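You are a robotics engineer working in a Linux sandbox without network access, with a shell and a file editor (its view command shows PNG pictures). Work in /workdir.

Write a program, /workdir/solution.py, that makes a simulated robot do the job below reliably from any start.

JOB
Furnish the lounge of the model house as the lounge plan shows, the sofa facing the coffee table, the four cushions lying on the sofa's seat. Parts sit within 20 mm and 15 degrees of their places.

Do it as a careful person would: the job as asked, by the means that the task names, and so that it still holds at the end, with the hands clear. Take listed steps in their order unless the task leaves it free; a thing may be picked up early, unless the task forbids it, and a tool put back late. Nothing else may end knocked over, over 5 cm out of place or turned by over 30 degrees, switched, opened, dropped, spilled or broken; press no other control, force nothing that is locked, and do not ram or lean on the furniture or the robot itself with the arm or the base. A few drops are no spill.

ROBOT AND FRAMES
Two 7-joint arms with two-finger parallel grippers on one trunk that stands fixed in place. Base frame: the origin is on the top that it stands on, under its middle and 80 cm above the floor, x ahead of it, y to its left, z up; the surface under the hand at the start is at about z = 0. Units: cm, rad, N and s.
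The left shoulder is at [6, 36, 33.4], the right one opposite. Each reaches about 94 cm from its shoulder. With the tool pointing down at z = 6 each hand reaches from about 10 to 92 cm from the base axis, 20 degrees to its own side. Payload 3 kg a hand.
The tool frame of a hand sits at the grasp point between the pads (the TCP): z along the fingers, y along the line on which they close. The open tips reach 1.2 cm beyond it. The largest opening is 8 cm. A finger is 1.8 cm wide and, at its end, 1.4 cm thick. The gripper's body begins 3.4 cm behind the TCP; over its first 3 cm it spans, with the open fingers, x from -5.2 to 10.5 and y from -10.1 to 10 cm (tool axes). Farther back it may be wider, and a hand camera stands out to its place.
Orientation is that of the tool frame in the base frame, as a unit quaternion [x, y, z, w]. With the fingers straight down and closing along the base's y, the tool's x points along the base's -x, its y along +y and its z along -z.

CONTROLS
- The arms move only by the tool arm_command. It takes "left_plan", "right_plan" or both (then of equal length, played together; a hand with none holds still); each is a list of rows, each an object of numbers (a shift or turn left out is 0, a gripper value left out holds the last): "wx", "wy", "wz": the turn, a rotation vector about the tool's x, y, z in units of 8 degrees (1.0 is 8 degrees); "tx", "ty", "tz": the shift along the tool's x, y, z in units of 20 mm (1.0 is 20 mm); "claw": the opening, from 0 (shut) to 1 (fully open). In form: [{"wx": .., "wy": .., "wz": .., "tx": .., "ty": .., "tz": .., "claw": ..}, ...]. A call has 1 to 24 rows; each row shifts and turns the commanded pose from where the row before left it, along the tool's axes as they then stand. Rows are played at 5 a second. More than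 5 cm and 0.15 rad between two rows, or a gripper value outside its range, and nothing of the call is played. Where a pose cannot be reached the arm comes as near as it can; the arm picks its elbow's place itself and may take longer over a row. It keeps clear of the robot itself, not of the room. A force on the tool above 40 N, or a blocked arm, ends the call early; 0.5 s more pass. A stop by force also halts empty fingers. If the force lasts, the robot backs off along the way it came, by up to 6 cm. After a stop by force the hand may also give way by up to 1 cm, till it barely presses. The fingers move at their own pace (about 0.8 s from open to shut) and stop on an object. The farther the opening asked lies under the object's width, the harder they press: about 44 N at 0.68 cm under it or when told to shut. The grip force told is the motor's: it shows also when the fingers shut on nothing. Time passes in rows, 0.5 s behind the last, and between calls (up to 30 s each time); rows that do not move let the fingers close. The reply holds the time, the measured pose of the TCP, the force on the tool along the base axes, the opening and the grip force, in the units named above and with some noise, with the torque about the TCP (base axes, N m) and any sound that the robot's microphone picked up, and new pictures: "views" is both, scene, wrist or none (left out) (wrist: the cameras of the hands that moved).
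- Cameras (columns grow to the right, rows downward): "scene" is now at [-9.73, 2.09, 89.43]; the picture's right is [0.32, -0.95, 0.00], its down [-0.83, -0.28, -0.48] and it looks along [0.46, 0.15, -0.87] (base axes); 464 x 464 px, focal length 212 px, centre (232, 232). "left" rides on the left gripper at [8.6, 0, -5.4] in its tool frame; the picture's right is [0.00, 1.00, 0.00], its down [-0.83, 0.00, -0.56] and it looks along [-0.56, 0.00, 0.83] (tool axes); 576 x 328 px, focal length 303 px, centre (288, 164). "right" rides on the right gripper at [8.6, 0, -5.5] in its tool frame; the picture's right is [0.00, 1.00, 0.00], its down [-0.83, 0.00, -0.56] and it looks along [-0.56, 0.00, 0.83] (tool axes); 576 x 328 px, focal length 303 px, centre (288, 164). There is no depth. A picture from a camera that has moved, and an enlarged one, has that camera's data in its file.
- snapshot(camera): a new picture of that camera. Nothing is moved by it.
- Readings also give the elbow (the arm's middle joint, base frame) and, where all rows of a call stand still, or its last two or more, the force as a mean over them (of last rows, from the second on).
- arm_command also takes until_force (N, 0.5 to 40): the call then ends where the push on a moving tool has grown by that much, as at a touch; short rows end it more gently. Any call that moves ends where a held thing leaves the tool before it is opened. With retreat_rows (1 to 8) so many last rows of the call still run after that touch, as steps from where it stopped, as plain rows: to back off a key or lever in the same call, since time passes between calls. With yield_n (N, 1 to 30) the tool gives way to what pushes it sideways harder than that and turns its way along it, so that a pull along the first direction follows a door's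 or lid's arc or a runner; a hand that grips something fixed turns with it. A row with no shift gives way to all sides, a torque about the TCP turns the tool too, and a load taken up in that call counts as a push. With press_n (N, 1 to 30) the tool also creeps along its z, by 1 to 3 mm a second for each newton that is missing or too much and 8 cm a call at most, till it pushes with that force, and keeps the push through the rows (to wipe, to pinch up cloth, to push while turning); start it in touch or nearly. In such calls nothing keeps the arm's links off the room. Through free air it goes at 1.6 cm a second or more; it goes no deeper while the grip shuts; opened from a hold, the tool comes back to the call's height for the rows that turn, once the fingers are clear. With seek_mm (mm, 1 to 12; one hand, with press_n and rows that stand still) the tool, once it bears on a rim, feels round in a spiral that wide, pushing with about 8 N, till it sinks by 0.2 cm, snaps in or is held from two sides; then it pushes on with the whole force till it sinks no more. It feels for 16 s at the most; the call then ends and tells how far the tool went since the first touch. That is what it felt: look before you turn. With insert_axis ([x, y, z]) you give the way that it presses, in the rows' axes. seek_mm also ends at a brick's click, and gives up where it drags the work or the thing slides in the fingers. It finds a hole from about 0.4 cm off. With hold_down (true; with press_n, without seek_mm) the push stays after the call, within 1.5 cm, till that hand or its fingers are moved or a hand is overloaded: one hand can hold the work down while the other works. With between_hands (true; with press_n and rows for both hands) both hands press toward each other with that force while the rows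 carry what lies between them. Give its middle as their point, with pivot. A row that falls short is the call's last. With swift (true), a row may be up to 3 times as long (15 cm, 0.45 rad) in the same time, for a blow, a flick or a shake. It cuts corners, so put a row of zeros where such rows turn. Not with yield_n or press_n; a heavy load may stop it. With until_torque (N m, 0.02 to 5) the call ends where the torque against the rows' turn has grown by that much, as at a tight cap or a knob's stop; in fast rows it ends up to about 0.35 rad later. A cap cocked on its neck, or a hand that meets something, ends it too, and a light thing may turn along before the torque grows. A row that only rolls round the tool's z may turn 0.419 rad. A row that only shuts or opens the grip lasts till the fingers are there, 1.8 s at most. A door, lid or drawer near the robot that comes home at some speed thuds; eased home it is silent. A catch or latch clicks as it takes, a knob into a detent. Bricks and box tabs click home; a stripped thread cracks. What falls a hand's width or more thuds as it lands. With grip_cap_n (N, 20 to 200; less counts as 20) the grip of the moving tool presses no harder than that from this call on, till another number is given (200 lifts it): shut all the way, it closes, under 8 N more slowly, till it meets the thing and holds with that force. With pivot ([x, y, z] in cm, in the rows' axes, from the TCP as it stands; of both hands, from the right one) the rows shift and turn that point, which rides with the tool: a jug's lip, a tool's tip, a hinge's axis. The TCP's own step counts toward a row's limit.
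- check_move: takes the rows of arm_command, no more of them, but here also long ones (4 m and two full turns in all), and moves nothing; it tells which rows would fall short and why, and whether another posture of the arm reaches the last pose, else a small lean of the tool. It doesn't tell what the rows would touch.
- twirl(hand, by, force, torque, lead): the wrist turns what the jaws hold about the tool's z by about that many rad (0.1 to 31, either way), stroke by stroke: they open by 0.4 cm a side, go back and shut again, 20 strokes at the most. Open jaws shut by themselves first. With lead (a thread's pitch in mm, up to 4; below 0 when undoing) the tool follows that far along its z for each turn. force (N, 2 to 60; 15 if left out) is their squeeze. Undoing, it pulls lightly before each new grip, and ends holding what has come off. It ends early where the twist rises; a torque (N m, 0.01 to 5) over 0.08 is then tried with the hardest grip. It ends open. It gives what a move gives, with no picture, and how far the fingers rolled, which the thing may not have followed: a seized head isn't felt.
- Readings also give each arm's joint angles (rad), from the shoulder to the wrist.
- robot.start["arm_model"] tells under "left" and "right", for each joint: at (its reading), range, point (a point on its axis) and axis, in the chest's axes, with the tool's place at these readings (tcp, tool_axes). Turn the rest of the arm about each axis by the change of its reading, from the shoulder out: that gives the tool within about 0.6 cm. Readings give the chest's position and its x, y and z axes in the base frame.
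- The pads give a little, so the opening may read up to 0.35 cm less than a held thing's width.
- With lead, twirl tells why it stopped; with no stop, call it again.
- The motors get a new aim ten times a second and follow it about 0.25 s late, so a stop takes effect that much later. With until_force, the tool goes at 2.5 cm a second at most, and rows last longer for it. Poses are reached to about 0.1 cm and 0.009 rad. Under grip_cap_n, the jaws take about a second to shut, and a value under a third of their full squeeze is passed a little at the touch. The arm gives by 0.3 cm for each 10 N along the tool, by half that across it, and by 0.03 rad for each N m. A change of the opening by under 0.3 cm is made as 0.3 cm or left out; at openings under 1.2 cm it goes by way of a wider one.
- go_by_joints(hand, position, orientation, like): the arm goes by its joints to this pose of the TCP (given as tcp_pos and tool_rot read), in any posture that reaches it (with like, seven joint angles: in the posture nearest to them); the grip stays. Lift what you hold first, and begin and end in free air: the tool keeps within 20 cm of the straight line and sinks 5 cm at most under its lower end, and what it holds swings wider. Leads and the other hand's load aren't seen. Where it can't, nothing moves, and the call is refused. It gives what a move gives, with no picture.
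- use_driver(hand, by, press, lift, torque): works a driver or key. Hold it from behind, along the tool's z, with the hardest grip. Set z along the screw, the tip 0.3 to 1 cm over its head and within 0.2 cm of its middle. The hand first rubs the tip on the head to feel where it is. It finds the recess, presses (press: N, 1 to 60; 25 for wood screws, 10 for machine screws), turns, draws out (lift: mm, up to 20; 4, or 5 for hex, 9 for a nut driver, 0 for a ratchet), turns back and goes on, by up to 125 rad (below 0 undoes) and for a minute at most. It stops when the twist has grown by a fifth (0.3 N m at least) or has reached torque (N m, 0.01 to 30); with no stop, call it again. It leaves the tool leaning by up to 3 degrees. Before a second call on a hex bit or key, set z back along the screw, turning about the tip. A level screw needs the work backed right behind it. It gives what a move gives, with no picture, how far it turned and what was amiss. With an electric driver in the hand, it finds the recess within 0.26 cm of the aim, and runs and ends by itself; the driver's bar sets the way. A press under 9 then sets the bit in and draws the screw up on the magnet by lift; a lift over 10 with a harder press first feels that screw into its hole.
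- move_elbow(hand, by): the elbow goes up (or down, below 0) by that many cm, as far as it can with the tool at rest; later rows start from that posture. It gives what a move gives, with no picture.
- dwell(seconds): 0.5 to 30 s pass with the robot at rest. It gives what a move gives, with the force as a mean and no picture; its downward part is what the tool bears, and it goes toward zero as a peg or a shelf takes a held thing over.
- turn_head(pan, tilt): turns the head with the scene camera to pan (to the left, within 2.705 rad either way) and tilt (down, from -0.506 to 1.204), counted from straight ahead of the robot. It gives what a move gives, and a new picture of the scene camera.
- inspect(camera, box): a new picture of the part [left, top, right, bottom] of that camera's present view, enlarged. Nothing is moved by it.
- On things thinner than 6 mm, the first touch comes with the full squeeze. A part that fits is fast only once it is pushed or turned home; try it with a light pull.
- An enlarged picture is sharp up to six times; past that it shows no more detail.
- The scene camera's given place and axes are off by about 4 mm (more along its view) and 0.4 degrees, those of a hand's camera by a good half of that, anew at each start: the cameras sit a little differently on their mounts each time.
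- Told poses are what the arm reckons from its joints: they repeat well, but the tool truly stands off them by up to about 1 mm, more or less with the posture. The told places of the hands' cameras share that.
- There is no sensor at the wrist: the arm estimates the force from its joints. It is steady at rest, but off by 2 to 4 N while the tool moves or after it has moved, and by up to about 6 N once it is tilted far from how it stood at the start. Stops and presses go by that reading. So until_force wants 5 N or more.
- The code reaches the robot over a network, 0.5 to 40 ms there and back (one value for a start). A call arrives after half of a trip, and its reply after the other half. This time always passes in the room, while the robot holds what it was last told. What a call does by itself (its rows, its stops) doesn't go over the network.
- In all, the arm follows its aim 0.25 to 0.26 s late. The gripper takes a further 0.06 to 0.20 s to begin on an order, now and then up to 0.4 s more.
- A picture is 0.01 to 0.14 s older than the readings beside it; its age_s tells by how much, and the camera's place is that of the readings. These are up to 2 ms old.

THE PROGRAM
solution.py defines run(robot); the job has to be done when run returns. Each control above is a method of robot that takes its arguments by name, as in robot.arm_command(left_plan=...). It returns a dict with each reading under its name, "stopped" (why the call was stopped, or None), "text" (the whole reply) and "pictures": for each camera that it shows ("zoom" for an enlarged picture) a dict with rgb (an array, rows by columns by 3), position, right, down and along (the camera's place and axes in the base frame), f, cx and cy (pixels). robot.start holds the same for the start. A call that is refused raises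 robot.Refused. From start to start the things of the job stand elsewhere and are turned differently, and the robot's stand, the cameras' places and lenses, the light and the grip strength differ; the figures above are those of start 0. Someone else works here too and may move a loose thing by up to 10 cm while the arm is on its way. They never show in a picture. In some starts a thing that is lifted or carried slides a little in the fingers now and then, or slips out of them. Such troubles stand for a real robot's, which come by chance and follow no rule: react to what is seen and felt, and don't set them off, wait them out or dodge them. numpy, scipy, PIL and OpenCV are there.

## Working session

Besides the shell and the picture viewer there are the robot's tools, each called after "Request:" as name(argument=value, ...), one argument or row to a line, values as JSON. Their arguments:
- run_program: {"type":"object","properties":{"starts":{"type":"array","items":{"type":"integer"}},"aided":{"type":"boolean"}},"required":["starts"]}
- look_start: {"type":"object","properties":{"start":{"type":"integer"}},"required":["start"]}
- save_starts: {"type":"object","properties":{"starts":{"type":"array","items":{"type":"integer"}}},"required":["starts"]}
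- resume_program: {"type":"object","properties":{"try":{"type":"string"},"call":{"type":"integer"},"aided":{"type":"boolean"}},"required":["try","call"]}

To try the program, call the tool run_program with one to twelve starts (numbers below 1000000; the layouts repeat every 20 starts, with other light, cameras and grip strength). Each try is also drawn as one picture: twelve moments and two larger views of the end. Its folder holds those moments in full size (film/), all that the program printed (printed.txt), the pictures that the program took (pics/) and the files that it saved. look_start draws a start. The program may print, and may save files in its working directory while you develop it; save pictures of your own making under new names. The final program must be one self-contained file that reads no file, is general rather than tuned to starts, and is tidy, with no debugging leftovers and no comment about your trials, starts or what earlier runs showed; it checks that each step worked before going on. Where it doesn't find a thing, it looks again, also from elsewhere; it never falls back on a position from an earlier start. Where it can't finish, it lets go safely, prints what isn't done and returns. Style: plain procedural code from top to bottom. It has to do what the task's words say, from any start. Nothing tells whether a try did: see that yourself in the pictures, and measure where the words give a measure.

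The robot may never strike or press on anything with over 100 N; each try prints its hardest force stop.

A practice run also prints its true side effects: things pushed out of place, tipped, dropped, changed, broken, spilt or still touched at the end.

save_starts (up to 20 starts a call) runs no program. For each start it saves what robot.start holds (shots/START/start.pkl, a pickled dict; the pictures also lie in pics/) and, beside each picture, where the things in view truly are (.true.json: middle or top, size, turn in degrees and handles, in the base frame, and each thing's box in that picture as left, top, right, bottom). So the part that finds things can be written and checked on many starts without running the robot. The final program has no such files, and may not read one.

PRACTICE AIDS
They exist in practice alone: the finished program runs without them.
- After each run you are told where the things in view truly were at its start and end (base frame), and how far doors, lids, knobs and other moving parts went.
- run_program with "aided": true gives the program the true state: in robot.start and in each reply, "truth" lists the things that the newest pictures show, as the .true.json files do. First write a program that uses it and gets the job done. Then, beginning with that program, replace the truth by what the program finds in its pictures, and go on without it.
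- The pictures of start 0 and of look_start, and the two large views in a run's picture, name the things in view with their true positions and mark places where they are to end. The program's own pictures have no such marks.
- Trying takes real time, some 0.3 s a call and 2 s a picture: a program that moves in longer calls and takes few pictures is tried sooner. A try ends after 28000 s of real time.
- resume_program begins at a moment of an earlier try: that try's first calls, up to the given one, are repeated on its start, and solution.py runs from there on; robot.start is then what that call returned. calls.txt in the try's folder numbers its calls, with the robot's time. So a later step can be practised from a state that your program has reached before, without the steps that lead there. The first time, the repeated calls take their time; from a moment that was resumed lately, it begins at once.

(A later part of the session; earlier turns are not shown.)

```bash
cd /workdir && cat src/g_work.py dev/debug.py dev/p.py dev/u.py
```

```text
# ---------------------------------------------------------------- planning and making one move

def aim(part):
    """The pose to set a part down at: its spot on the plan, following what it stands on."""
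    target = state.house @ pose(part.spot + (0, part.nudge, 0))
    if part.base is None:
        return target
    base = state.parts[part.base]
    turn = wrap(yaw_of(base.pose) - yaw_of(state.house), 360 / base.kind.symmetry)
    return pose((*base.pose[:2, 3], 0), yaw_of(state.house) + turn) @ pose(part.spot - (*base.spot[:2], 0) + (0, part.nudge, 0))


def in_place(part, slack=1.0):
    """Whether a part stands well within the job's limits; more slack comes nearer to them."""
    if part.pose is None or part.base and not in_place(state.parts[part.base], 1.4):
        return False
    turn = wrap(yaw_of(part.pose) - yaw_of(state.house), 360 / part.kind.symmetry)
    return (distance(part.pose, state.house @ pose(part.spot)) < 1.3 * slack and distance(part.pose, aim(part)) < 0.7 * slack
            and abs(turn) < slack * min(10, 40 / part.kind.radius) and lean_of(part.pose) < 10)


def grasps(part):
    """Tool poses that can take a part as it lies, and their costs."""
    kind = part.kind
    turn, pitch, offset = grid(kind.turns, range(-kind.pitch, kind.pitch + 1, 12), kind.offsets).T
    poses = part.pose @ pose(np.column_stack([offset, 0 * offset, kind.grip + 0 * offset]), turn, pitch) @ DOWN
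    foot = place(part.pose, corners(kind.solids[0]))[:, 2].min()
    foot = max(foot, 0 if lean_of(part.pose) < 45 else state.fixed[cells(part.pose[:3, 3])])
    lift = np.maximum(0, foot + 0.15 - place(poses, corners((-0.9, 0.9, -2, 2, 1.2, 1.2)))[..., 2].min(1))
    level = abs(poses[:, 2, 1]) < 0.2
    cost = (180 - lean_of(poses)) / 15 + abs(offset) / kind.radius * 3 + 5 * abs(poses[:, 2, 1])
    for failed in part.failed:
        cost += 6 * ((distance(poses, failed) < 0.8) & (angle_between(poses, failed) < 20))
    return raised(poses, lift)[level], cost[level]


def crowding(maps, poses, points):
    """A cost that grows as a body comes near the things on the map, and is 100 or more where it runs into them."""
    overlaps = [np.clip(shortfall(heights, poses, points), 0, 1.5) for heights in maps]
    return 10 * overlaps[0] + 3 * overlaps[1] + 1.2 * overlaps[2] + 0.5 * overlaps[3] + 100 * (overlaps[0] > 1.2)


def plan_move(part, targets):
    """The cheapest way to take a part to one of the target poses, as (cost, hand, grasp pose, release pose)."""
    picks, costs = grasps(part)
    maps = [[widened(heights, margin) for margin in (0, 0.2, 0.5, 1.0)] for heights in (height_map(part), height_map())]
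    body = fill(HAND, 1.0)
    fingers = [fill(finger_solids(part.kind.width + extra), 0.4) for extra in (PICK_GAP, RELEASE_GAP)]
    costs = costs + crowding(maps[0], picks, fingers[0]) + 2 * crowding(maps[1], picks, body)
    best = (np.inf, None, None, None)
    for target in targets:
        drops = target @ np.linalg.inv(part.pose) @ picks
        both = costs + crowding(maps[0], drops, fingers[1]) + 2 * crowding(maps[0], drops, body) + (180 - lean_of(drops)) / 15
        for hand in SIDE:
            total = both + 0.5 * (distance(tool(hand), parking(hand)) < 3) + abs(twist(hand, picks)[0] - twist(hand, drops)[0]) / 250
            for poses in (picks, drops):
                total = total + np.maximum(strain(hand, poses), strain(hand, raised(poses, 8)))
            index = np.argmin(total)
            if total[index] < best[0]:
                best = (total[index], hand, picks[index], drops[index])
    return best


def handover_poses(part):
    """Upright poses at a free, level spot that both arms reach, from where a part can be taken anew."""
    spots = place(state.house, grid(np.arange(-26, 8, 1.0), np.arange(-62, -18, 1.0), [0]))
    spots[:, 2] = state.fixed[cells(spots)]
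    heights = height_map(part)
    room = np.where(spots[:, 2] > 0, *[cv2.distanceTransform(np.uint8(abs(heights - z) < 0.1), cv2.DIST_L2, 5)[cells(spots)] * CELL
                                       for z in (FLOOR, 0)]) - part.kind.radius
    cost = sum(strain(hand, pose(spots + (0, 0, 8)) @ DOWN) for hand in SIDE) + 3 * ramp(room, 5, 0) + 1000 * (room < 0.5)
    cost += 1000 * (spots[:, 2] > FLOOR + 0.1) + np.linalg.norm(spots - part.last_seen, axis=1) / 40
    return pose(spots[np.argmin(cost)], np.arange(0, 360 / part.kind.symmetry, 45))


PICK_GAP, RELEASE_GAP = 0.9, 0.55


def choose_move(part):
    """A move straight to the part's place, or else to a spot where the other hand or another grasp can take it."""
    move = plan_move(part, aim(part) @ pose(yaw=np.arange(0, 360, 360 / part.kind.symmetry)))
    if move[0] > 12:
        handover = plan_move(part, handover_poses(part))
        if handover[0] + 10 < move[0]:
            move = handover
    return move


def holding(hand, part):
    return abs(opening(hand) - part.kind.width) < 0.55


def pick(part, hand, grasp, release):
    """Takes hold of a part after a last look at it. Returns the tool's pose in the part's frame, or None."""
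    hold = np.linalg.inv(part.pose) @ grasp
    if not travel(hand, raised(grasp, 5 + 0.7 * part.kind.radius)):
        part.failed.append(grasp)
        return None
    seen = glance(hand, part, part.pose)
    if seen is None:
        return None
    note(part, seen)
    grasp = seen @ hold
    path = route(hand, grasp, release, part, hold)
    if reachable(hand, [grasp, *path[::4], path[-1], release]):
        set_jaws(hand, part.kind.width + PICK_GAP)
        if follow(hand, [raised(grasp, tool(hand)[2, 3] - grasp[2, 3])]) and lower(hand, grasp) < 0.3:
            hold = np.linalg.inv(seen) @ tool(hand)
            set_jaws(hand, 0, part.kind.force)
            if holding(hand, part):
                return hold
    part.failed.append(grasp)
    withdraw(hand, part)
    return None


def withdraw(hand, part):
    """Opens the fingers a little and rises straight out of the way."""
    if opening(hand) < part.kind.width + RELEASE_GAP - 0.2:
        set_jaws(hand, max(opening(hand), part.kind.width - 0.1) + RELEASE_GAP)
    follow(hand, [raised(tool(hand), 2.5)], 0.7)
    follow(hand, [raised(tool(hand), 2.5 + 0.7 * part.kind.radius)], 2)
    set_jaws(hand, 8)


def carry(part, hand, hold, target):
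    """Carries a held part to above a target pose; True if it arrives in the fingers."""
    path = route(hand, tool(hand), target @ hold, part, hold)
    return (follow(hand, [raised(tool(hand), 1.2)], 0.5) and follow(hand, [*path[::2], path[-1]], 2.0)
            and holding(hand, part))


def regard(hand, part, hold):
    """The hold as the hand's camera shows it: a part can turn or slide in the fingers."""
    kind, expected = part.kind, tool(hand) @ np.linalg.inv(hold)
    views = [look(hand)]
    found, score = refine(kind.model, expected[None], views, 0.15, (0.15, 0.15, 10 / kind.radius, 3), hold[:3, 3])
    state.seen_in_hand = (found, score, match(kind.model, expected[None], views, 0.05)[0])
    return hold


def move(part):
    """One try at moving a part. Afterwards its pose is known again, or None if it has to be looked for."""
    cost, hand, grasp, release = choose_move(part)
    if cost >= 100:
        return
    target = release @ np.linalg.inv(grasp) @ part.pose
    hold = pick(part, hand, grasp, release)
    if hold is None:
        return
    if carry(part, hand, hold, target):
        hold = regard(hand, part, hold)
        release = target @ hold
        follow(hand, [raised(release, tool(hand)[2, 3] - release[2, 3])], 1.0)
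        lower(hand, raised(release, -0.3))
    elif holding(hand, part):
        put_down(hand, part, hold)
    resting = tool(hand) @ np.linalg.inv(hold)
    part.pose, part.last_seen = None, place(resting, [part.kind.key])[0]
    withdraw(hand, part)
    if distance(resting, target) < 1.5:
        seen = glance(hand, part, raised(resting, target[2, 3] - resting[2, 3]))
        if seen is not None:
            note(part, seen)


def put_down(hand, part, hold):
    """Sets a part that can't be carried on down at the nearest free spot, or else where it is."""
    options = handover_poses(part)
    target = options[np.argmin(angle_between(options @ hold, tool(hand)))]
    carry(part, hand, hold, target)
    if holding(hand, part):
        lower(hand, raised(tool(hand), hold[2, 3] - tool(hand)[2, 3] - 0.3))


# ---------------------------------------------------------------- the job

def furnish():
    """Moves the parts in the plan's order, then checks them all, and goes round again for what is amiss."""
    for round_number in range(4):
        for part in state.parts.values():
            for _ in range(5):
                if in_place(part) or part.base and not in_place(state.parts[part.base], 1.4):
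                    break
                if not locate(part) or in_place(part):
                    break
                move(part)
        check_lounge()
        if all(in_place(part, 1 + 0.15 * round_number) for part in state.parts.values()):
            return


def check_lounge():
    """Measures every part in the lounge anew."""
    views = scan(place(state.house, [(0, -10, 3)])[0], 1.4, 90)
    for part in state.parts.values():
        if part.pose is not None and distance(part.pose, state.house @ pose(part.spot)) < 5:
            fits = sightings(part, views, part.last_seen, 1.5)
            if fits:
                note(part, fits[0][0])
            if not in_place(part) or not fits:
                locate(part)


def run(robot):
    state.robot, state.readings, state.random = robot, robot.start, np.random.default_rng(0)
    state.cameras, state.clutter, state.tints = {}, np.zeros((0, 3)), []
    state.parts = {name: SimpleNamespace(name=name, kind=kind, spot=np.array(spot), base=base, nudge=nudge,
                                         pose=None, last_seen=None, failed=[]) for name, kind, spot, base, nudge in PLAN}
    for hand in SIDE:
        follow(hand, [raised(tool(hand), 47 - tool(hand)[2, 3])])
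    for hand in SIDE:
        follow(hand, [parking(hand)])
        set_jaws(hand, 8)
        calibrate(hand)
    house = find_house()
    if house is None:
        print("Not done: the model house wasn't found, so nothing was moved.")
        return
    fix_house(house)
    survey(0)
    furnish()
    for hand in SIDE:
        park(hand)
    left = [part.name for part in state.parts.values() if not in_place(part, 1.45)]
    print("Not done: " + ", ".join(left) if left else "The lounge is furnished as the plan shows.")


# ======== debug wrapper (practice only)
import pickle, time, functools
KN={'miniature grey sofa':SOFA,'miniature cushion':CUSHION,'miniature console table':CONSOLE,'miniature potted palm':PALM,'miniature floor lamp':LAMP,'miniature coffee table':COFFEE_TABLE}
LOG=[]; DB=SimpleNamespace(truth=[],calls=0,t0=time.time(),file=None,tag='',n=0,all={})
def say(*a): print('[%3d]'%DB.calls,*a,file=DB.file,flush=True)
def r2(v,n=2): return np.round(np.asarray(v,float),n).tolist()
class Proxy:
    def __init__(s,r): s.r=r; s.start=r.start; s.Refused=r.Refused
    def __getattr__(s,n):
        def f(**k):
            DB.calls+=1; out=getattr(s.r,n)(**k)
            if n in('snapshot','inspect'): DB.truth=out.get('truth') or []
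            if out.get('stopped'): say('   STOP',n,out['stopped'],'w',[out.get(h+'_gripper_width') for h in SIDE])
            snd=[l for l in out['text'].split('\n') if 'sound' in l or 'heard' in l]
            if snd: say('   SOUND',snd)
            if n=='check_move' and 'short' in out['text']: say('   CHECK',out['text'][:200])
            return out
        return f
def terr(kind,P):
    if P is None: return 'none'
    c=[t for t in DB.truth if KN.get(t['name']) is kind]
    if not c: return 'at %s (no truth)'%r2(P[:3,3],1)
    t=min(c,key=lambda t:np.linalg.norm(np.array(t['centre'])-P[:3,3]))
    return 'err %s yaw %.0f lean %.0f/%s'%(r2(place(P,[(0,0,t['size'][2]/2)])[0]-t['centre']),wrap(yaw_of(P)-t['yaw']-90,360/kind.symmetry),lean_of(P),t['tilt'])
def hook(name,after,before=None):
    f=globals()[name]
    def g(*a,**k):
        if before: before(*a,**k)
        out=f(*a,**k); after(out,*a,**k); return out
    globals()[name]=g
def _mv(out,picture,shift,hidden):
    p=dict(picture); p['rgb']=cv2.imencode('.png',p['rgb'])[1]; out.id=len(LOG)
    LOG.append(dict(picture=p,shift=shift,hidden=hidden,truth=DB.truth,call=DB.calls,readings={k:v for k,v in state.readings.items() if k not in('pictures','truth')},tag=DB.tag))
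hook('make_view',_mv)
EV=[]
def tag(t): return lambda *a,**k: setattr(DB,'tag',t+' '+' '.join(x.name for x in a if hasattr(x,'name')))
hook('calibrate',lambda o,h: say('calib',h,r2(state.cameras[h].shift),state.cameras[h].sure),tag('calib'))
hook('fix_house',lambda _,o: say('house',r2(o[:3,3]),r2(yaw_of(o))))
hook('scan',lambda o,t,zoom=1,yaw=0:(say(' scan',r2(t,1),zoom,yaw,'views',[v.id for v in o]),EV.append(('scan',[v.id for v in o],t,zoom,state.clutter.astype(np.float32)))),tag('scan'))
def _se(o,kind,views,spots,count=1):
    nm=[k for k,v in KN.items() if v is kind][0][10:]
    if o and o[0][1]>kind.least-.12 or len(spots)<2000: say('   search',nm,'; '.join('%.2f %s'%(s,terr(kind,p)) if i<count and s>kind.least else '%.2f'%s for i,(p,s) in enumerate(o[:count+1])))
hook('search',_se)
def _rf(o,*a,**k): DB.last=o
hook('refine',_rf)
hook('glance',lambda o,h,part,e:(say('  glance',part.name,'#%d'%(len(LOG)-1),'%.2f'%DB.last[1],terr(part.kind,DB.last[0]),'' if o is not None else 'REJECTED'),EV.append(('glance',len(LOG)-1,part.name,e))),tag('glance'))
def _rg(o,h,part,hold):
    e=tool(h)@np.linalg.inv(hold)
    say('  inhand #%d w %.2f expected'%(len(LOG)-1,opening(h)),terr(part.kind,e),'| seen %.2f'%DB.last[1],terr(part.kind,DB.last[0]),'| used',terr(part.kind,tool(h)@np.linalg.inv(o)) if o is not hold else 'same'); EV.append(('inhand',len(LOG)-1,part.name,e,hold))
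hook('regard',_rg,tag('inhand'))
def _pm(o,part,targets):
    if o[1]: say(' plan',part.name,'cost %.1f'%o[0],o[1],'pick',r2(o[2][:3,3],1),'yaw %.0f lean %.0f'%(yaw_of(o[2]),180-lean_of(o[2])),'drop',r2(o[3][:3,3],1),'yaw %.0f lean %.0f'%(yaw_of(o[3]),180-lean_of(o[3])))
hook('plan_move',_pm)
hook('follow',lambda o,h,poses,*a,**k: o or state.readings['stopped'] or say('   FELL SHORT',h,r2(tool(h)[:3,3],1),'of',r2(poses[-1][:3,3],1),'elbows',state.readings['left_elbow'],state.readings['right_elbow'],'q',state.readings[h+'_joint angles'],[l for l in state.readings['text'].split('\n') if 'short' in l or 'reach' in l]))
hook('lower',lambda o,h,t: say('  lower stop %.2f'%o,'F',state.readings[h+'_contact_force']))
hook('pick',lambda o,part,h,*a: say('  pick','ok' if o is not None else 'FAILED','w',opening(h)))
hook('carry',lambda o,part,h,*a: say('  carry',o,'w',opening(h),'at',r2(tool(h)[:3,3],1)))
hook('move',lambda o,part: say('MOVED',part.name,in_place(part),'t=%.0f'%(time.time()-DB.t0)))
_run=run
def run(robot):
    DB.file=open('log.txt','w')
    try:
        _run(Proxy(robot))
    finally:
        pickle.dump(dict(views=LOG,events=EV,house=getattr(state,'house',None)),open('log.pkl','wb'))
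        say('END t=%.0f cpu=%.0f'%(time.time()-DB.t0,time.process_time()))
import sys,time; sys.path.insert(0,'dev')
from u import *
for f in sorted(glob.glob('src/*.py')): exec(compile(open(f).read(),f,'exec'))
state.random=np.random.default_rng(0)
MOUNT=np.eye(4); MOUNT[:3,:3]=np.array([[0,1,0],[-.8277,0,-.5612],[-.5612,0,.8277]]).T; MOUNT[:3,3]=[8.6,0,-5.47]
def tool_of(c):
    T=np.eye(4); T[:3,:3]=np.array([c['right'],c['down'],c['along']]).T; T[:3,3]=c['position']; return T@np.linalg.inv(MOUNT)
def fing(c,w=8): return [place(tool_of(c),corners(np.add(b,(-.1,.1)*3))) for b in finger_solids(w)]
def draw(im,v,model,T,sc=1):
    for col,w,S in model:
        for p in project(v,place(T,S[:,:3])):
            cv2.circle(im,tuple(np.int32(((p+.5)*sc-.5)*16)),16,(255,0,255) if col is None else (0,255,255) if w>0 else (0,0,255),-1,cv2.LINE_AA,4)
KN={'miniature grey sofa':SOFA,'miniature cushion':CUSHION,'miniature console table':CONSOLE,'miniature potted palm':PALM,'miniature floor lamp':LAMP,'miniature coffee table':COFFEE_TABLE}
KK=dict(sofa=SOFA,cushion=CUSHION,console=CONSOLE,palm=PALM,lamp=LAMP,coffee=COFFEE_TABLE)
def tpose(t): return pose([t['centre'][0],t['centre'][1],t['centre'][2]-t['size'][2]/2],t['yaw']+90)
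def views_of(s,names):
    D=data(s); F=pickle.load(open('dev/fc.pkl','rb'))
    return [make_view(D[n][0],F[s],fing(D[n][0])) for n in names.split()]
def runlog(d): return pickle.load(open(d+'/log.pkl','rb'))
def lpic(L,i): return dict(L['views'][i]['picture'],rgb=cv2.imdecode(L['views'][i]['picture']['rgb'],1))
def lview(L,i): e=L['views'][i]; return make_view(lpic(L,i),e['shift'],e['hidden'])
def terr(kind,P,truth):
    c=[t for t in truth if KN.get(t['name']) is kind]
    if not c: return None
    t=min(c,key=lambda t:np.linalg.norm(np.array(t['centre'])-P[:3,3]))
    return np.array([*(place(P,[(0,0,t['size'][2]/2)])[0]-t['centre']),wrap(yaw_of(P)-t['yaw']-90,360/kind.symmetry),lean_of(P),t['tilt']])
import json,cv2,numpy as np,pickle
def load(p):
    c=json.load(open(p.replace('.png','.json')))
    for k in ('position','right','down','along'): c[k]=np.array(c[k],float)
    c['rgb']=cv2.imread(p)[:,:,::-1].copy()
    return c
def proj(c,P):
    d=np.asarray(P,float)-c['position']; z=d@c['along']
    return np.stack([c['cx']+c['f']*(d@c['right'])/z,c['cy']+c['f']*(d@c['down'])/z],-1)
def ray(c,uv):
    uv=np.asarray(uv,float)
    return c['along']+((uv[...,0:1]-c['cx'])*c['right']+(uv[...,1:2]-c['cy'])*c['down'])/c['f']
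def onz(c,uv,z):
    d=ray(c,uv); return c['position']+d*((z-c['position'][2])/d[...,2:3])
def warp(c,O,U,V,w,h,res):
    i,j=np.meshgrid(np.arange(int(w/res)),np.arange(int(h/res)))
    P=np.array(O)+i[...,None]*res*np.array(U)+j[...,None]*res*np.array(V)
    uv=(proj(c,P)-0.5).astype(np.float32)
    return cv2.remap(c['rgb'],uv[...,0],uv[...,1],cv2.INTER_CUBIC)
def save(n,im): cv2.imwrite(n,np.ascontiguousarray(im[:,:,::-1]) if im.ndim==3 else im)
def boxlines(im,c,lo,hi,sc=1,col=(255,0,255)):
    C=np.array([[x,y,z] for x in (lo[0],hi[0]) for y in (lo[1],hi[1]) for z in (lo[2],hi[2])])
    if ((C-c['position'])@c['along']).min()<1: return
    uv=proj(c,C)*sc
    for a in range(8):
        for b in (1,2,4):
            if not a&b: cv2.line(im,tuple(np.int32(uv[a]*16)),tuple(np.int32(uv[a|b]*16)),col,1,cv2.LINE_AA,4)
import glob
def data(s):
    return pickle.load(open(glob.glob('runs/00[67]_start%d/data.pkl'%s)[0],'rb'))
def truths(D):
    T=[]
    for k,v in D.items():
        if isinstance(v,tuple):
            for t in v[1]:
                if not any(t['name']==o['name'] and np.linalg.norm(np.subtract(t['centre'],o['centre']))<0.3 for o in T): T.append(t)
    return T
def tile(ims,cols):
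    ims=[i if i.ndim==3 else np.dstack([i]*3) for i in ims]
    H=max(i.shape[0] for i in ims);W=max(i.shape[1] for i in ims)
    M=np.zeros(((len(ims)+cols-1)//cols*H,cols*W,3),np.uint8)
    for k,i in enumerate(ims): M[k//cols*H:k//cols*H+i.shape[0],k%cols*W:k%cols*W+i.shape[1]]=i
    return M
```

```bash
cd /workdir && cat runs/012_start1/log.txt | cut -c1-220; ls runs/012_start1 runs/012_start1/film
```

```text
[  4] calib left [-0.06, -0.23, -0.37] True
[  6] calib right [-0.22, 0.02, -0.37] True
[  8] calib left [-0.06, -0.23, -0.41] True
[  9] house [44.78, 25.74, 0.0] 0.11
[ 18]  scan [46.9, -23.3, 0.0] 1 0 views [4, 5, 6, 7]
[ 18]    search floor lamp 0.60 err [13.9, 27.03, -2.43] yaw -102 lean 98/0; 0.59
[ 18]    search grey sofa 0.63 err [18.89, -78.42, -1.76] yaw 0 lean 0/0; 0.54
[ 18]    search coffee table 0.94 err [-0.17, 0.1, -0.09] yaw 0 lean 0/0; 0.58
[ 18]    search console table 0.91 err [-0.11, 0.0, -0.08] yaw -0 lean 0/0; 0.54
[ 18]    search cushion 0.71 err [-0.22, -0.01, 0.03] yaw -1 lean 0/0; 0.58; 0.56; 0.55; 0.52
[ 18]    search potted palm 0.75 err [-0.14, 0.02, -0.11] yaw -4 lean 0/0; 0.66
[ 26]  scan [25.9, -23.3, 0.0] 1 0 views [8, 9, 10, 11]
[ 26]    search floor lamp 0.64 err [-0.19, 0.09, -0.22] yaw -4 lean 1/0; 0.52
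[ 26]    search coffee table 0.90 err [-0.13, 0.07, -0.26] yaw 0 lean 0/0; 0.55
[ 26]    search console table 0.81 err [-0.11, -0.0, -0.19] yaw 0 lean 0/0; 0.54
[ 26]    search cushion 0.88 err [-0.18, 0.06, -0.04] yaw 1 lean 0/0; 0.87 err [-0.21, 0.12, -0.08] yaw -0 lean 0/0; 0.80 err [-0.26, -0.03, -0.09] yaw -0 lean 0/0; 0.62; 0.56
[ 34]  scan [36.8, 15.7, 1.2] 1 0 views [12, 13, 14, 15]
[ 34]    search floor lamp 0.60 err [-12.7, 48.9, -2.61] yaw -92 lean 99/0; 0.59
[ 34]    search grey sofa 0.88 err [-0.13, 0.13, 0.1] yaw 0 lean 0/0; 0.86
[ 34]    search coffee table 0.62; 0.58
[ 34]    search console table 0.63; 0.56
[ 34]    search cushion 0.55; 0.54; 0.53; 0.51; 0.51
[ 34] house [44.74, 26.02, 0.0] 0.19
[ 42]  scan [41.1, -27.2, 0.3] 2.0 0 views [16, 17, 18, 19]
[ 42]    search floor lamp 0.77 err [-0.19, 0.09, -0.19] yaw -2 lean 1/0; 0.34
[ 42]  plan lamp cost 1.2 right pick [41.2, -27.2, 7.1] yaw 2 lean 1 drop [54.0, 9.3, 8.4] yaw 90 lean 0
[ 44]   glance lamp #20 0.79 err [0.01, 0.08, -0.19] yaw 0 lean 1/0 
[ 49]   lower stop 0.08 F [0.2, -1.7, 0.9]
[ 50]   pick ok w 2.15
[ 53]   carry True w 2.15 at [54.1, 9.3, 16.3]
[ 54]   inhand #21 w 2.15 expected err [-0.0, 0.02, -0.19] yaw 0 lean 1/1 | seen 0.79 err [-0.08, 0.14, -0.06] yaw 6 lean 1/1 | used same
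[ 57]   lower stop 0.17 F [-0.5, -0.8, 4.8]
[ 62]   glance lamp #22 0.83 err [-0.04, 0.09, -0.05] yaw 2 lean 0/0 
[ 62] MOVED lamp True t=80
[ 72]  scan [29.9, 28.1, 4.4] 1.0 0 views [23, 24, 25, 26]
[ 72]    search grey sofa 0.88 err [0.03, 0.06, -0.01] yaw 0 lean 0/0; 0.65
[ 72]  plan sofa cost 0.8 right pick [30.0, 28.1, 3.1] yaw 90 lean 0 drop [43.8, 15.7, 3.1] yaw 0 lean 0
[ 76]   glance sofa #27 0.94 err [-0.03, 0.0, -0.01] yaw -0 lean 0/0 
[ 81]   lower stop 0.06 F [0.9, 0.6, 1.9]
[ 82]   pick ok w 5.81
[ 85]   carry True w 5.81 at [43.8, 15.7, 6.4]
[ 86]   inhand #28 w 5.81 expected err [0.04, -0.0, 0.02] yaw 0 lean 0/0 | seen 0.52 err [0.32, 0.15, -0.41] yaw -1 lean 0/0 | used same
[ 89]   lower stop 0.33 F [-0.9, -3.0, 11.1]
[ 94]   glance sofa #29 0.92 err [-0.23, -0.08, -0.05] yaw 0 lean 0/0 
[ 94] MOVED sofa True t=127
[102]  scan [38.6, -21.8, 2.1] 2.0 0 views [30, 31, 32, 33]
[102]    search coffee table 0.95 err [-0.22, 0.08, -0.1] yaw 0 lean 0/0; 0.51
[102]  plan coffee table cost 1.0 left pick [38.6, -21.8, 2.0] yaw -167 lean 0 drop [43.7, 24.2, 3.2] yaw -180 lean 0
[106]   glance coffee table #34 0.97 err [0.07, 0.05, -0.1] yaw 0 lean 0/0 
[111]   lower stop -0.04 F [-0.6, 0.1, 0.1]
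[112]   pick ok w 3.74
[115]   carry True w 3.73 at [43.9, 24.2, 6.8]
[116]   inhand #35 w 3.73 expected err [0.06, -0.0, -0.07] yaw 0 lean 0/1 | seen 0.56 err [0.12, -0.09, 0.05] yaw 0 lean 1/1 | used same
[119]    STOP arm_command stopped in row 7 (left hand): the force on the tool changed by as much as was asked; the commanded pose now lies on the row's line, as far along as the tool got w [3.72, 8.0]
[119]   lower stop 0.62 F [-0.1, -0.8, 0.9]
[124]   glance coffee table #36 0.92 err [0.08, -0.0, -0.05] yaw 0 lean 0/0 
[124] MOVED coffee table True t=168
[133]  scan [35.2, -15.0, 3.7] 1.4285714285714286 0 views [37, 38, 39, 40]
[133]    search console table 0.96 err [-0.01, -0.06, -0.06] yaw 0 lean 0/0; 0.62
[133]  plan console cost 8.8 left pick [38.8, -14.9, 3.6] yaw -178 lean 0 drop [47.3, 9.8, 4.8] yaw -180 lean 0
[136]   glance console #41 0.97 err [0.12, 0.0, -0.06] yaw -0 lean 0/0 
[141]   lower stop 0.06 F [-0.8, -0.6, 1.3]
[142]   pick ok w 2.34
[144]   carry True w 2.33 at [47.1, 9.8, 10.3]
[145]   inhand #42 w 2.33 expected err [-0.04, -0.03, 0.26] yaw 0 lean 0/4 | seen 0.43 err [-0.22, -0.04, -0.01] yaw 0 lean 2/4 | used same
[148]    STOP arm_command stopped in row 8 (left hand): the force on the tool changed by as much as was asked; the commanded pose now lies on the row's line, as far along as the tool got w [2.33, 8.0]
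[148]   lower stop 0.33 F [-0.3, -0.4, 1.9]
[153]   glance console #43 0.82 err [0.07, 0.01, -0.05] yaw 0 lean 0/0 
[153] MOVED console True t=211
[162]  scan [25.5, -21.9, 0.6] 2.0 0 views [44, 45, 46, 47]
[162]    search cushion 0.91 err [-0.05, -0.05, 0.09] yaw 0 lean 0/0
[162]  plan back blue cushion cost 7.2 left pick [25.7, -22.1, 1.4] yaw -82 lean 0 drop [49.4, 17.2, 4.6] yaw 0 lean 0
[164]   glance back blue cushion #48 0.91 err [0.03, 0.04, 0.09] yaw 0 lean 0/0 
[169]   lower stop 0.06 F [0.2, -1.1, 0.2]
[170]   pick ok w 1.94
[173]   carry True w 1.94 at [49.2, 17.3, 8.0]
[174]   inhand #49 w 1.94 expected err [0.02, -0.08, 0.08] yaw 0 lean 0/0 | seen 0.89 err [0.41, -0.05, -0.28] yaw 1 lean 7/0 | used same
[177]    STOP arm_command stopped in row 8 (left hand): the force on the tool changed by as much as was asked; the commanded pose now lies on the row's line, as far along as the tool got w [1.94, 8.0]
[177]   lower stop 0.39 F [0.2, -0.2, 1.6]
[182]   glance back blue cushion #50 0.85 err [0.04, 0.02, -0.0] yaw -0 lean 0/0 
[182] MOVED back blue cushion True t=251
[190]  scan [19.5, -24.7, 0.5] 2.0 0 views [51, 52, 53, 54]
[190]    search cushion 0.85 err [-0.11, -0.08, -0.03] yaw 0 lean 0/0
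[190]  plan back grey cushion cost 9.2 left pick [19.7, -24.8, 1.5] yaw -178 lean 12 drop [45.6, 17.2, 4.8] yaw 0 lean 12
[191]    FELL SHORT left [19.2, -21.6, 28.1] of [19.7, -24.8, 7.5] .1]
left joints allow a turn about the tool's z of: [0.349, -0.524]
chest position: [-0.03, 0.02, 33.39]
chest axes: [[1.0, 0.0, 0.0], [0.0, 1.0, 0.0], [0.0, 0.0, 1.0]]
head pan, tilt: [-0.014, 1.038]
[192]    FELL SHORT left [19.3, -21.6, 28.2] of [19.2, -21.6, 31.1] .1]
left joints allow a turn about the tool's z of: [0.349, -0.524]
chest position: [-0.03, 0.02, 33.39]
chest axes: [[1.0, 0.0, 0.0], [0.0, 1.0, 0.0], [0.0, 0.0, 1.0]]
head pan, tilt: [-0.014, 1.038]
[193]    FELL SHORT left [19.6, -22.3, 28.5] of [19.7, -24.8, 7.5]  64.1]
left joints allow a turn about the tool's z of: [0.175, 0.0]
chest position: [-0.03, 0.02, 33.39]
chest axes: [[1.0, 0.0, 0.0], [0.0, 1.0, 0.0], [0.0, 0.0, 1.0]]
head pan, tilt: [-0.014, 1.038]
[194]    FELL SHORT left [19.6, -22.3, 28.6] of [19.6, -22.3, 31.5]  64.1]
left joints allow a turn about the tool's z of: [0.175, 0.0]
chest position: [-0.03, 0.02, 33.39]
chest axes: [[1.0, 0.0, 0.0], [0.0, 1.0, 0.0], [0.0, 0.0, 1.0]]
head pan, tilt: [-0.014, 1.038]
[194]   pick FAILED w 7.99
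[194] MOVED back grey cushion False t=263
[202]  scan [19.7, -24.8, 0.6] 2.0 0 views [55, 56, 57, 58]
[202]    search cushion 0.86 err [-0.12, -0.05, -0.0] yaw -0 lean 0/0
[202]  plan back grey cushion cost 11.5 left pick [19.7, -24.8, 1.5] yaw 2 lean 12 drop [45.6, 17.2, 4.8] yaw -180 lean 12
[203]    FELL SHORT left [21.5, -15.8, 28.0] of [19.7, -24.8, 7.5]  64.1]
left joints allow a turn about the tool's z of: [4.014, 0.0]
chest position: [-0.03, 0.02, 33.39]
chest axes: [[1.0, 0.0, 0.0], [0.0, 1.0, 0.0], [0.0, 0.0, 1.0]]
head pan, tilt: [-0.014, 1.038]
[205]    FELL SHORT left [20.7, -15.5, 31.0] of [19.7, -24.8, 7.5] .1]
left joints allow a turn about the tool's z of: [0.175, -1.047]
chest position: [-0.03, 0.02, 33.39]
chest axes: [[1.0, 0.0, 0.0], [0.0, 1.0, 0.0], [0.0, 0.0, 1.0]]
head pan, tilt: [-0.014, 1.038]
[206]   pick FAILED w 7.99
[206] MOVED back grey cushion False t=274
[214]  scan [19.7, -24.8, 0.6] 2.0 0 views [59, 60, 61, 62]
[214]    search cushion 0.86 err [-0.15, 0.04, 0.17] yaw -0 lean 0/0
[214]  plan back grey cushion cost 15.2 left pick [19.7, -24.7, 1.7] yaw -178 lean 12 drop [45.6, 17.2, 4.8] yaw 0 lean 12
[214]  plan back grey cushion cost 9.8 left pick [19.7, -24.7, 1.7] yaw 2 lean 12 drop [40.8, -3.0, 2.7] yaw -45 lean 12
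[215]    FELL SHORT left [19.3, -21.8, 28.0] of [19.7, -24.7, 7.7] t joints allow a turn about the tool's z of: [0.175, -0.524]
chest position: [-0.03, 0.02, 33.39]
chest axes: [[1.0, -0.0001, 0.0], [0.0001, 1.0, 0.0], [0.0, 0.0, 1.0]]
head pan, tilt: [-0.014, 1.038]
[216]    FELL SHORT left [19.3, -21.8, 28.2] of [19.3, -21.8, 31.0] 64.08]
left joints allow a turn about the tool's z of: [0.175, 0.0]
chest position: [-0.03, 0.02, 33.39]
chest axes: [[1.0, 0.0, 0.0], [0.0, 1.0, 0.0], [0.0, 0.0, 1.0]]
head pan, tilt: [-0.014, 1.038]
[217]    FELL SHORT left [19.3, -21.8, 28.2] of [19.7, -24.7, 7.7] 64.08]
left joints allow a turn about the tool's z of: [0.175, 0.0]
chest position: [-0.03, 0.02, 33.39]
chest axes: [[1.0, 0.0, 0.0], [0.0, 1.0, 0.0], [0.0, 0.0, 1.0]]
head pan, tilt: [-0.014, 1.038]
[218]    FELL SHORT left [19.3, -21.8, 28.2] of [19.3, -21.8, 31.2] 64.08]
left joints allow a turn about the tool's z of: [0.175, 0.0]
chest position: [-0.03, 0.02, 33.39]
chest axes: [[1.0, 0.0, 0.0], [0.0, 1.0, 0.0], [0.0, 0.0, 1.0]]
head pan, tilt: [-0.014, 1.038]
[218]   pick FAILED w 7.99
[218] MOVED back grey cushion False t=286
[226]  scan [19.7, -24.7, 0.8] 2.0 0 views [63, 64, 65, 66]
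[226]    search cushion 0.86 err [-0.13, -0.04, 0.0] yaw 0 lean 0/0
[226]  plan back grey cushion cost 17.5 left pick [19.7, -24.7, 1.5] yaw 2 lean 12 drop [45.6, 17.2, 4.8] yaw -180 lean 12
[226]  plan back grey cushion cost 9.7 left pick [19.7, -24.7, 1.5] yaw 2 lean 12 drop [40.8, -3.0, 2.7] yaw -0 lean 12
[227]    FELL SHORT left [21.6, -15.8, 28.3] of [19.7, -24.7, 7.5] 64.11]
left joints allow a turn about the tool's z of: [4.014, 0.0]
chest position: [-0.03, 0.02, 33.39]
chest axes: [[1.0, 0.0, 0.0], [0.0, 1.0, 0.0], [0.0, 0.0, 1.0]]
head pan, tilt: [-0.014, 1.038]
[229]    FELL SHORT left [20.8, -15.6, 31.2] of [19.7, -24.7, 7.5] 4.01]
left joints allow a turn about the tool's z of: [0.0, -1.047]
chest position: [-0.03, 0.02, 33.39]
chest axes: [[1.0, 0.0, 0.0], [0.0, 1.0, 0.0], [0.0, 0.0, 1.0]]
head pan, tilt: [-0.014, 1.038]
[230]   pick FAILED w 7.99
[230] MOVED back grey cushion False t=297
[238]  scan [19.7, -24.7, 0.6] 2.0 0 views [67, 68, 69, 70]
[238]    search cushion 0.86 err [-0.14, 0.03, 0.12] yaw -0 lean 0/0
[238]  plan back grey cushion cost 21.2 left pick [19.7, -24.7, 1.6] yaw -178 lean 12 drop [45.6, 17.2, 4.8] yaw 0 lean 12
[238]  plan back grey cushion cost 13.7 left pick [19.7, -24.7, 1.6] yaw -178 lean 12 drop [40.8, -3.0, 2.7] yaw 180 lean 12
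[239]    FELL SHORT left [19.3, -21.8, 28.1] of [19.7, -24.7, 7.6] 64.09]
left joints allow a turn about the tool's z of: [0.175, 0.0]
chest position: [-0.03, 0.02, 33.39]
chest axes: [[1.0, 0.0, 0.0], [0.0, 1.0, 0.0], [0.0, 0.0, 1.0]]
head pan, tilt: [-0.014, 1.038]
[240]    FELL SHORT left [19.3, -21.8, 28.1] of [19.3, -21.8, 31.1] 64.09]
left joints allow a turn about the tool's z of: [0.175, 0.0]
chest position: [-0.03, 0.02, 33.39]
chest axes: [[1.0, 0.0, 0.0], [0.0, 1.0, 0.0], [0.0, 0.0, 1.0]]
head pan, tilt: [-0.014, 1.038]
[241]    FELL SHORT left [19.3, -21.8, 28.1] of [19.7, -24.7, 7.6] 64.09]
left joints allow a turn about the tool's z of: [0.175, 0.0]
chest position: [-0.03, 0.02, 33.39]
chest axes: [[1.0, 0.0, 0.0], [0.0, 1.0, 0.0], [0.0, 0.0, 1.0]]
head pan, tilt: [-0.014, 1.038]
[242]    FELL SHORT left [19.3, -21.8, 28.1] of [19.3, -21.8, 31.1] 64.09]
left joints allow a turn about the tool's z of: [0.175, 0.0]
chest position: [-0.03, 0.02, 33.39]
chest axes: [[1.0, 0.0, 0.0], [0.0, 1.0, 0.0], [0.0, 0.0, 1.0]]
head pan, tilt: [-0.014, 1.038]
[242]   pick FAILED w 7.99
[242] MOVED back grey cushion False t=308
[243]    FELL SHORT left [19.3, -21.8, 28.1] of [32.0, 62.0, 47.0] 64.09]
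left joints allow a turn about the tool's z of: [0.175, 0.0]
chest position: [-0.03, 0.02, 33.39]
chest axes: [[1.0, 0.0, 0.0], [0.0, 1.0, 0.0], [0.0, 0.0, 1.0]]
head pan, tilt: [-0.014, 1.038]
[244]    FELL SHORT left [19.3, -21.8, 28.1] of [19.3, -21.8, 31.1] 64.09]
left joints allow a turn about the tool's z of: [0.175, 0.0]
chest position: [-0.03, 0.02, 33.39]
chest axes: [[1.0, 0.0, 0.0], [0.0, 1.0, 0.0], [0.0, 0.0, 1.0]]
head pan, tilt: [-0.014, 1.038]
[245]    FELL SHORT left [19.3, -21.8, 28.1] of [32.0, 62.0, 47.0] 64.09]
left joints allow a turn about the tool's z of: [0.175, 0.0]
chest position: [-0.03, 0.02, 33.39]
chest axes: [[1.0, 0.0, 0.0], [0.0, 1.0, 0.0], [0.0, 0.0, 1.0]]
head pan, tilt: [-0.014, 1.038]
[246]    FELL SHORT left [19.3, -21.8, 28.1] of [19.3, -21.8, 31.1] 64.09]
left joints allow a turn about the tool's z of: [0.175, 0.0]
chest position: [-0.03, 0.02, 33.39]
chest axes: [[1.0, 0.0, 0.0], [0.0, 1.0, 0.0], [0.0, 0.0, 1.0]]
head pan, tilt: [-0.014, 1.038]
[247]    FELL SHORT left [19.3, -21.8, 28.1] of [19.3, -21.8, 30.0] 64.09]
left joints allow a turn about the tool's z of: [0.175, 0.0]
chest position: [-0.03, 0.02, 33.39]
chest axes: [[1.0, 0.0, 0.0], [0.0, 1.0, 0.0], [0.0, 0.0, 1.0]]
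head pan, tilt: [-0.014, 1.038]
[256]  scan [42.3, -31.7, 0.6] 2.0 0 views [71, 72, 73, 74]
[256]    search cushion 0.85 err [-0.22, -0.0, 0.0] yaw -0 lean 0/0; 0.43
[256]  plan front grey cushion cost 0.9 right pick [42.3, -31.7, 1.4] yaw 31 lean 0 drop [41.6, 17.1, 4.6] yaw 90 lean 0
[258]   glance front grey cushion #75 0.92 err [-0.02, 0.07, 0.0] yaw -0 lean 0/0 
[263]   lower stop 0.01 F [0.6, 0.0, 1.0]
[264]   pick ok w 1.95
[267]   carry True w 1.94 at [41.5, 17.1, 8.2]
[268]   inhand #76 w 1.94 expected err [0.0, 0.04, 0.01] yaw 0 lean 0/0 | seen 0.83 err [-0.17, 0.36, -0.21] yaw 6 lean 12/0 | used same
[271]    STOP arm_command stopped in row 8 (right hand): the force on the tool changed by as much as was asked; the commanded pose now lies on the row's line, as far along as the tool got w [7.99, 1.94]
[271]   lower stop 0.29 F [-0.7, -1.1, 1.6]
[276]   glance front grey cushion #77 0.89 err [-0.07, 0.21, -0.0] yaw -1 lean 0/0 
[276] MOVED front grey cushion True t=345
[284]  scan [25.3, -13.7, 0.5] 2.0 0 views [78, 79, 80, 81]
[284]    search cushion 0.91 err [-0.22, 0.08, 0.08] yaw -0 lean 0/0; 0.41
[284]  plan front blue cushion cost 10.6 right pick [25.3, -13.7, 1.6] yaw 53 lean 12 drop [37.8, 17.1, 4.8] yaw 0 lean 12
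[286]   glance front blue cushion #82 0.93 err [-0.12, 0.04, 0.08] yaw -1 lean 0/0 
[291]   lower stop -0.01 F [0.3, 0.2, 1.5]
[292]   pick ok w 1.95
[295]   carry True w 1.93 at [37.7, 17.1, 8.1]
[296]   inhand #83 w 1.93 expected err [-0.06, 0.05, 0.36] yaw 0 lean 0/2 | seen 0.91 err [-0.08, 0.12, 0.04] yaw 4 lean 8/2 | used same
[299]    STOP arm_command stopped in row 8 (right hand): the force on the tool changed by as much as was asked; the commanded pose now lies on the row's line, as far along as the tool got w [7.99, 1.93]
[299]   lower stop 0.60 F [0.3, -1.9, 1.9]
[304]   glance front blue cushion #84 0.92 err [-0.0, 0.13, -0.0] yaw 0 lean 0/0 
[304] MOVED front blue cushion True t=378
[312]  scan [46.9, -30.6, 1.4] 2.0 0 views [85, 86, 87, 88]
[312]    search potted palm 
[320]  scan [46.9, -30.6, 1.4] 1 0 views [89, 90, 91, 92]
[320]    search potted palm 0.74 err [-0.11, 0.1, -0.1] yaw 98 lean 70/79; 0.74
[328]  scan [40.5, -27.2, 0.6] 2.0 0 views [93, 94, 95, 96]
[328]    search potted palm 0.85 err [-0.16, 0.03, 0.1] yaw 117 lean 75/79; 0.75
[328]  plan palm cost 6.7 left pick [40.6, -27.4, 1.9] yaw -25 lean 28 drop [47.1, 8.9, 6.5] yaw -105 lean 48
[332]   glance palm #97 0.59 err [-0.05, 0.18, 0.1] yaw 93 lean 75/79 
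[337]   lower stop 0.07 F [1.7, -1.6, 0.3]
[338]   pick ok w 1.91
[341]   carry True w 1.91 at [47.2, 8.9, 8.3]
[342]   inhand #98 w 1.91 expected err [-0.17, -0.0, 0.4] yaw 57 lean 0/12 | seen 0.75 err [-0.19, -0.12, -0.35] yaw 49 lean 7/12 | used same
[345]    STOP arm_command stopped in row 6 (left hand): the force on the tool changed by as much as was asked; the commanded pose now lies on the row's line, as far along as the tool got w [1.91, 7.97]
[345]   lower stop 0.73 F [-1.0, 1.0, 0.6]
[350]   glance palm #99 0.89 err [0.07, 0.01, -0.05] yaw 8 lean 0/0 
[350] MOVED palm False t=429
[358]  scan [47.7, 9.8, 6.4] 2.0 0 views [100, 101, 102, 103]
[358]    search potted palm 0.92 err [-0.0, -0.06, 0.02] yaw -8 lean 0/0; 0.76
[358]  plan palm cost 0.3 left pick [47.6, 9.7, 6.3] yaw 176 lean 0 drop [47.3, 9.9, 6.3] yaw -120 lean 0
[361]   glance palm #104 0.82 err [0.16, -0.04, 0.02] yaw -5 lean 0/0 
[366]   lower stop -0.01 F [0.2, -1.0, 0.4]
[367]   pick ok w 1.65
[369]   carry True w 1.64 at [47.2, 10.0, 10.3]
[370]   inhand #105 w 1.64 expected err [0.17, 0.1, 0.07] yaw -5 lean 0/1 | seen 0.59 err [0.16, 0.1, 0.17] yaw -1 lean 7/1 | used same
[373]    STOP arm_command stopped in row 8 (left hand): the force on the tool changed by as much as was asked; the commanded pose now lies on the row's line, as far along as the tool got w [1.62, 7.97]
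[373]   lower stop 0.32 F [0.0, -0.8, 0.3]
[378]   glance palm #106 0.72 err [0.16, 0.06, -0.05] yaw -3 lean 0/0 
[378] MOVED palm True t=467
[387]  scan [44.8, 16.0, 3.0] 1.4 90 views [107, 108, 109, 110]
[387]    search floor lamp 0.83 err [0.12, -0.08, -0.03] yaw 0 lean 0/0; 0.46
[387]    search grey sofa 0.88 err [0.03, -0.2, 0.2] yaw 0 lean 0/0; 0.63
[387]    search coffee table 0.76 err [0.1, -0.05, -0.09] yaw 0 lean 0/0; 0.50
[387]    search console table 0.68 err [0.03, -0.1, -0.03] yaw 0 lean 0/0; 0.52
[387]    search cushion 0.82 err [0.07, -0.1, -0.05] yaw 0 lean 0/0; 0.61; 0.49; 0.48; 0.45
[387]    search cushion 0.81 err [0.03, -0.09, -0.06] yaw -1 lean 0/0; 0.57; 0.53; 0.52; 0.47
[387]    search cushion 0.80 err [0.07, 0.03, -0.02] yaw 1 lean 0/0; 0.57; 0.51; 0.50; 0.42
[387]    search potted palm 0.83 err [0.14, -0.08, -0.07] yaw -4 lean 0/0; 0.66
[396]  scan [19.7, -24.7, 0.7] 2.0 0 views [111, 112, 113, 114]
[396]    search cushion 0.85 err [-0.15, -0.12, -0.08] yaw 0 lean 0/0
[396]  plan back grey cushion cost 21.9 left pick [19.7, -24.8, 1.3] yaw -88 lean 0 drop [45.8, 17.0, 4.7] yaw -90 lean 0
[396]  plan back grey cushion cost 15.7 left pick [19.7, -24.8, 1.3] yaw -88 lean 0 drop [40.8, -3.0, 2.6] yaw -45 lean 0
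[397]    FELL SHORT left [21.8, -20.0, 28.3] of [19.7, -24.8, 7.3]  63.72]
left joints allow a turn about the tool's z of: [1.92, 0.0]
chest position: [-0.03, 0.02, 33.39]
chest axes: [[1.0, 0.0, 0.0], [0.0, 1.0, 0.0], [0.0, 0.0, 1.0]]
head pan, tilt: [-0.014, 1.038]
[398]    FELL SHORT left [21.8, -19.9, 28.3] of [21.8, -20.0, 31.3]  63.72]
left joints allow a turn about the tool's z of: [1.92, 0.0]
chest position: [-0.03, 0.02, 33.39]
chest axes: [[1.0, 0.0, 0.0], [0.0, 1.0, 0.0], [0.0, 0.0, 1.0]]
head pan, tilt: [-0.014, 1.038]
[399]    FELL SHORT left [24.3, -22.2, 30.0] of [19.7, -24.8, 7.3] 63.72]
left joints allow a turn about the tool's z of: [2.443, 0.0]
chest position: [-0.03, 0.02, 33.39]
chest axes: [[1.0, 0.0, 0.0], [0.0, 1.0, 0.0], [0.0, 0.0, 1.0]]
head pan, tilt: [-0.014, 1.038]
[400]   pick FAILED w 7.99
[400] MOVED back grey cushion False t=492
[408]  scan [19.7, -24.8, 0.5] 2.0 0 views [115, 116, 117, 118]
[408]    search cushion 0.86 err [-0.13, -0.03, 0.02] yaw -0 lean 0/0
[408]  plan back grey cushion cost 24.3 left pick [19.7, -24.7, 1.4] yaw 92 lean 0 drop [45.8, 17.0, 4.6] yaw -90 lean 0
[408]  plan back grey cushion cost 15.7 left pick [19.7, -24.7, 1.4] yaw 92 lean 0 drop [40.8, -3.0, 2.6] yaw 135 lean 0
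[410]    FELL SHORT left [19.6, -24.7, 40.1] of [19.7, -24.7, 7.3] 63.72]
left joints allow a turn about the tool's z of: [0.873, 0.0]
chest position: [-0.03, 0.02, 33.39]
chest axes: [[1.0, 0.0, 0.0], [0.0, 1.0, 0.0], [0.0, 0.0, 1.0]]
head pan, tilt: [-0.014, 1.038]
[412]    FELL SHORT left [19.7, -24.8, 39.9] of [19.7, -24.7, 7.3] 63.72]
left joints allow a turn about the tool's z of: [0.873, 0.0]
chest position: [-0.03, 0.02, 33.39]
chest axes: [[1.0, 0.0, 0.0], [0.0, 1.0, 0.0], [0.0, 0.0, 1.0]]
head pan, tilt: [-0.014, 1.038]
[413]   pick FAILED w 7.99
[413] MOVED back grey cushion False t=512
[422]  scan [19.7, -24.7, 0.6] 2.0 0 views [119, 120, 121, 122]
[422]    search cushion 0.86 err [-0.13, -0.05, 0.0] yaw 0 lean 0/0
[422]  plan back grey cushion cost 24.8 left pick [19.7, -24.8, 1.5] yaw 2 lean 12 drop [45.8, 17.0, 4.8] yaw -90 lean 12
[422]  plan back grey cushion cost 15.8 left pick [19.7, -24.8, 1.5] yaw 2 lean 12 drop [40.8, -3.0, 2.7] yaw -45 lean 12
[423]    FELL SHORT left [19.7, -24.8, 35.0] of [19.7, -24.8, 7.5] 63.72]
left joints allow a turn about the tool's z of: [0.524, 0.0]
chest position: [-0.03, 0.02, 33.39]
chest axes: [[1.0, 0.0, 0.0], [0.0, 1.0, 0.0], [0.0, 0.0, 1.0]]
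head pan, tilt: [-0.014, 1.038]
[425]    FELL SHORT left [19.6, -24.8, 34.8] of [19.7, -24.8, 7.5] 63.72]
left joints allow a turn about the tool's z of: [0.524, 0.0]
chest position: [-0.03, 0.02, 33.39]
chest axes: [[1.0, 0.0, 0.0], [0.0, 1.0, 0.0], [0.0, 0.0, 1.0]]
head pan, tilt: [-0.014, 1.038]
[426]   pick FAILED w 7.99
[426] MOVED back grey cushion False t=530
[434]  scan [19.7, -24.8, 0.6] 2.0 0 views [123, 124, 125, 126]
[434]    search cushion 0.86 err [-0.13, -0.09, -0.08] yaw 0 lean 0/0
[434]  plan back grey cushion cost 27.4 left pick [19.7, -24.8, 1.5] yaw -178 lean 12 drop [45.8, 17.0, 4.9] yaw -90 lean 12
[434]  plan back grey cushion cost 20.6 left pick [19.7, -24.8, 1.3] yaw -88 lean 0 drop [40.8, -3.0, 2.6] yaw 180 lean 0
[437]   glance back grey cushion #127 0.85 err [-0.09, -0.08, -0.08] yaw 1 lean 0/0 
[442]   lower stop 0.04 F [-0.1, -1.0, 1.0]
[443]   pick ok w 1.95
[447]   carry True w 1.94 at [45.7, 16.9, 39.9]
[448]   inhand #128 w 1.94 expected err [0.07, -0.09, 0.07] yaw 0 lean 0/1 | seen 0.67 err [0.13, 0.07, 0.02] yaw 1 lean 7/1 | used same
[452]    STOP arm_command stopped in row 8 (left hand): the force on the tool changed by as much as was asked; the commanded pose now lies on the row's line, as far along as the tool got w [1.94, 7.97]
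[452]   lower stop 0.35 F [0.2, -1.3, 0.2]
[457]   glance back grey cushion #129 0.86 err [0.07, -0.04, -0.0] yaw 0 lean 0/0 
[457] MOVED back grey cushion True t=589
[466]  scan [44.8, 16.0, 3.0] 1.4 90 views [130, 131, 132, 133]
[466]    search floor lamp 0.83 err [0.05, -0.07, -0.02] yaw 1 lean 0/0; 0.46
[466]    search grey sofa 0.87 err [-0.01, -0.18, 0.22] yaw 0 lean 0/0; 0.63
[466]    search coffee table 0.76 err [0.04, -0.07, -0.03] yaw 0 lean 0/0; 0.51
[466]    search console table 0.72 err [0.0, -0.09, -0.03] yaw 0 lean 0/0; 0.52
[466]    search cushion 0.82 err [-0.01, -0.18, 0.01] yaw -0 lean 0/0; 0.51; 0.51; 0.50; 0.50
[466]    search cushion 0.83 err [0.05, -0.13, -0.01] yaw 0 lean 0/0; 0.60; 0.51; 0.46; 0.45
[466]    search cushion 0.82 err [0.01, -0.08, -0.07] yaw 0 lean 0/0; 0.57; 0.57; 0.52; 0.38
[466]    search cushion 0.81 err [0.02, 0.0, 0.07] yaw 0 lean 0/0; 0.53; 0.51; 0.46; 0.40
[466]    search potted palm 0.82 err [0.06, -0.08, 0.01] yaw -2 lean 0/0; 0.65
[468] END t=606 cpu=56
runs/012_start1:
calls.txt
film
film.png
log.pkl
log.txt
pics
printed.txt
solution.py

runs/012_start1/film:
00_0s.png
01_29s.png
02_65s.png
03_108s.png
04_136s.png
05_174s.png
06_216s.png
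07_269s.png
08_333s.png
09_471s.png
10_581s.png
11_716s.png
```

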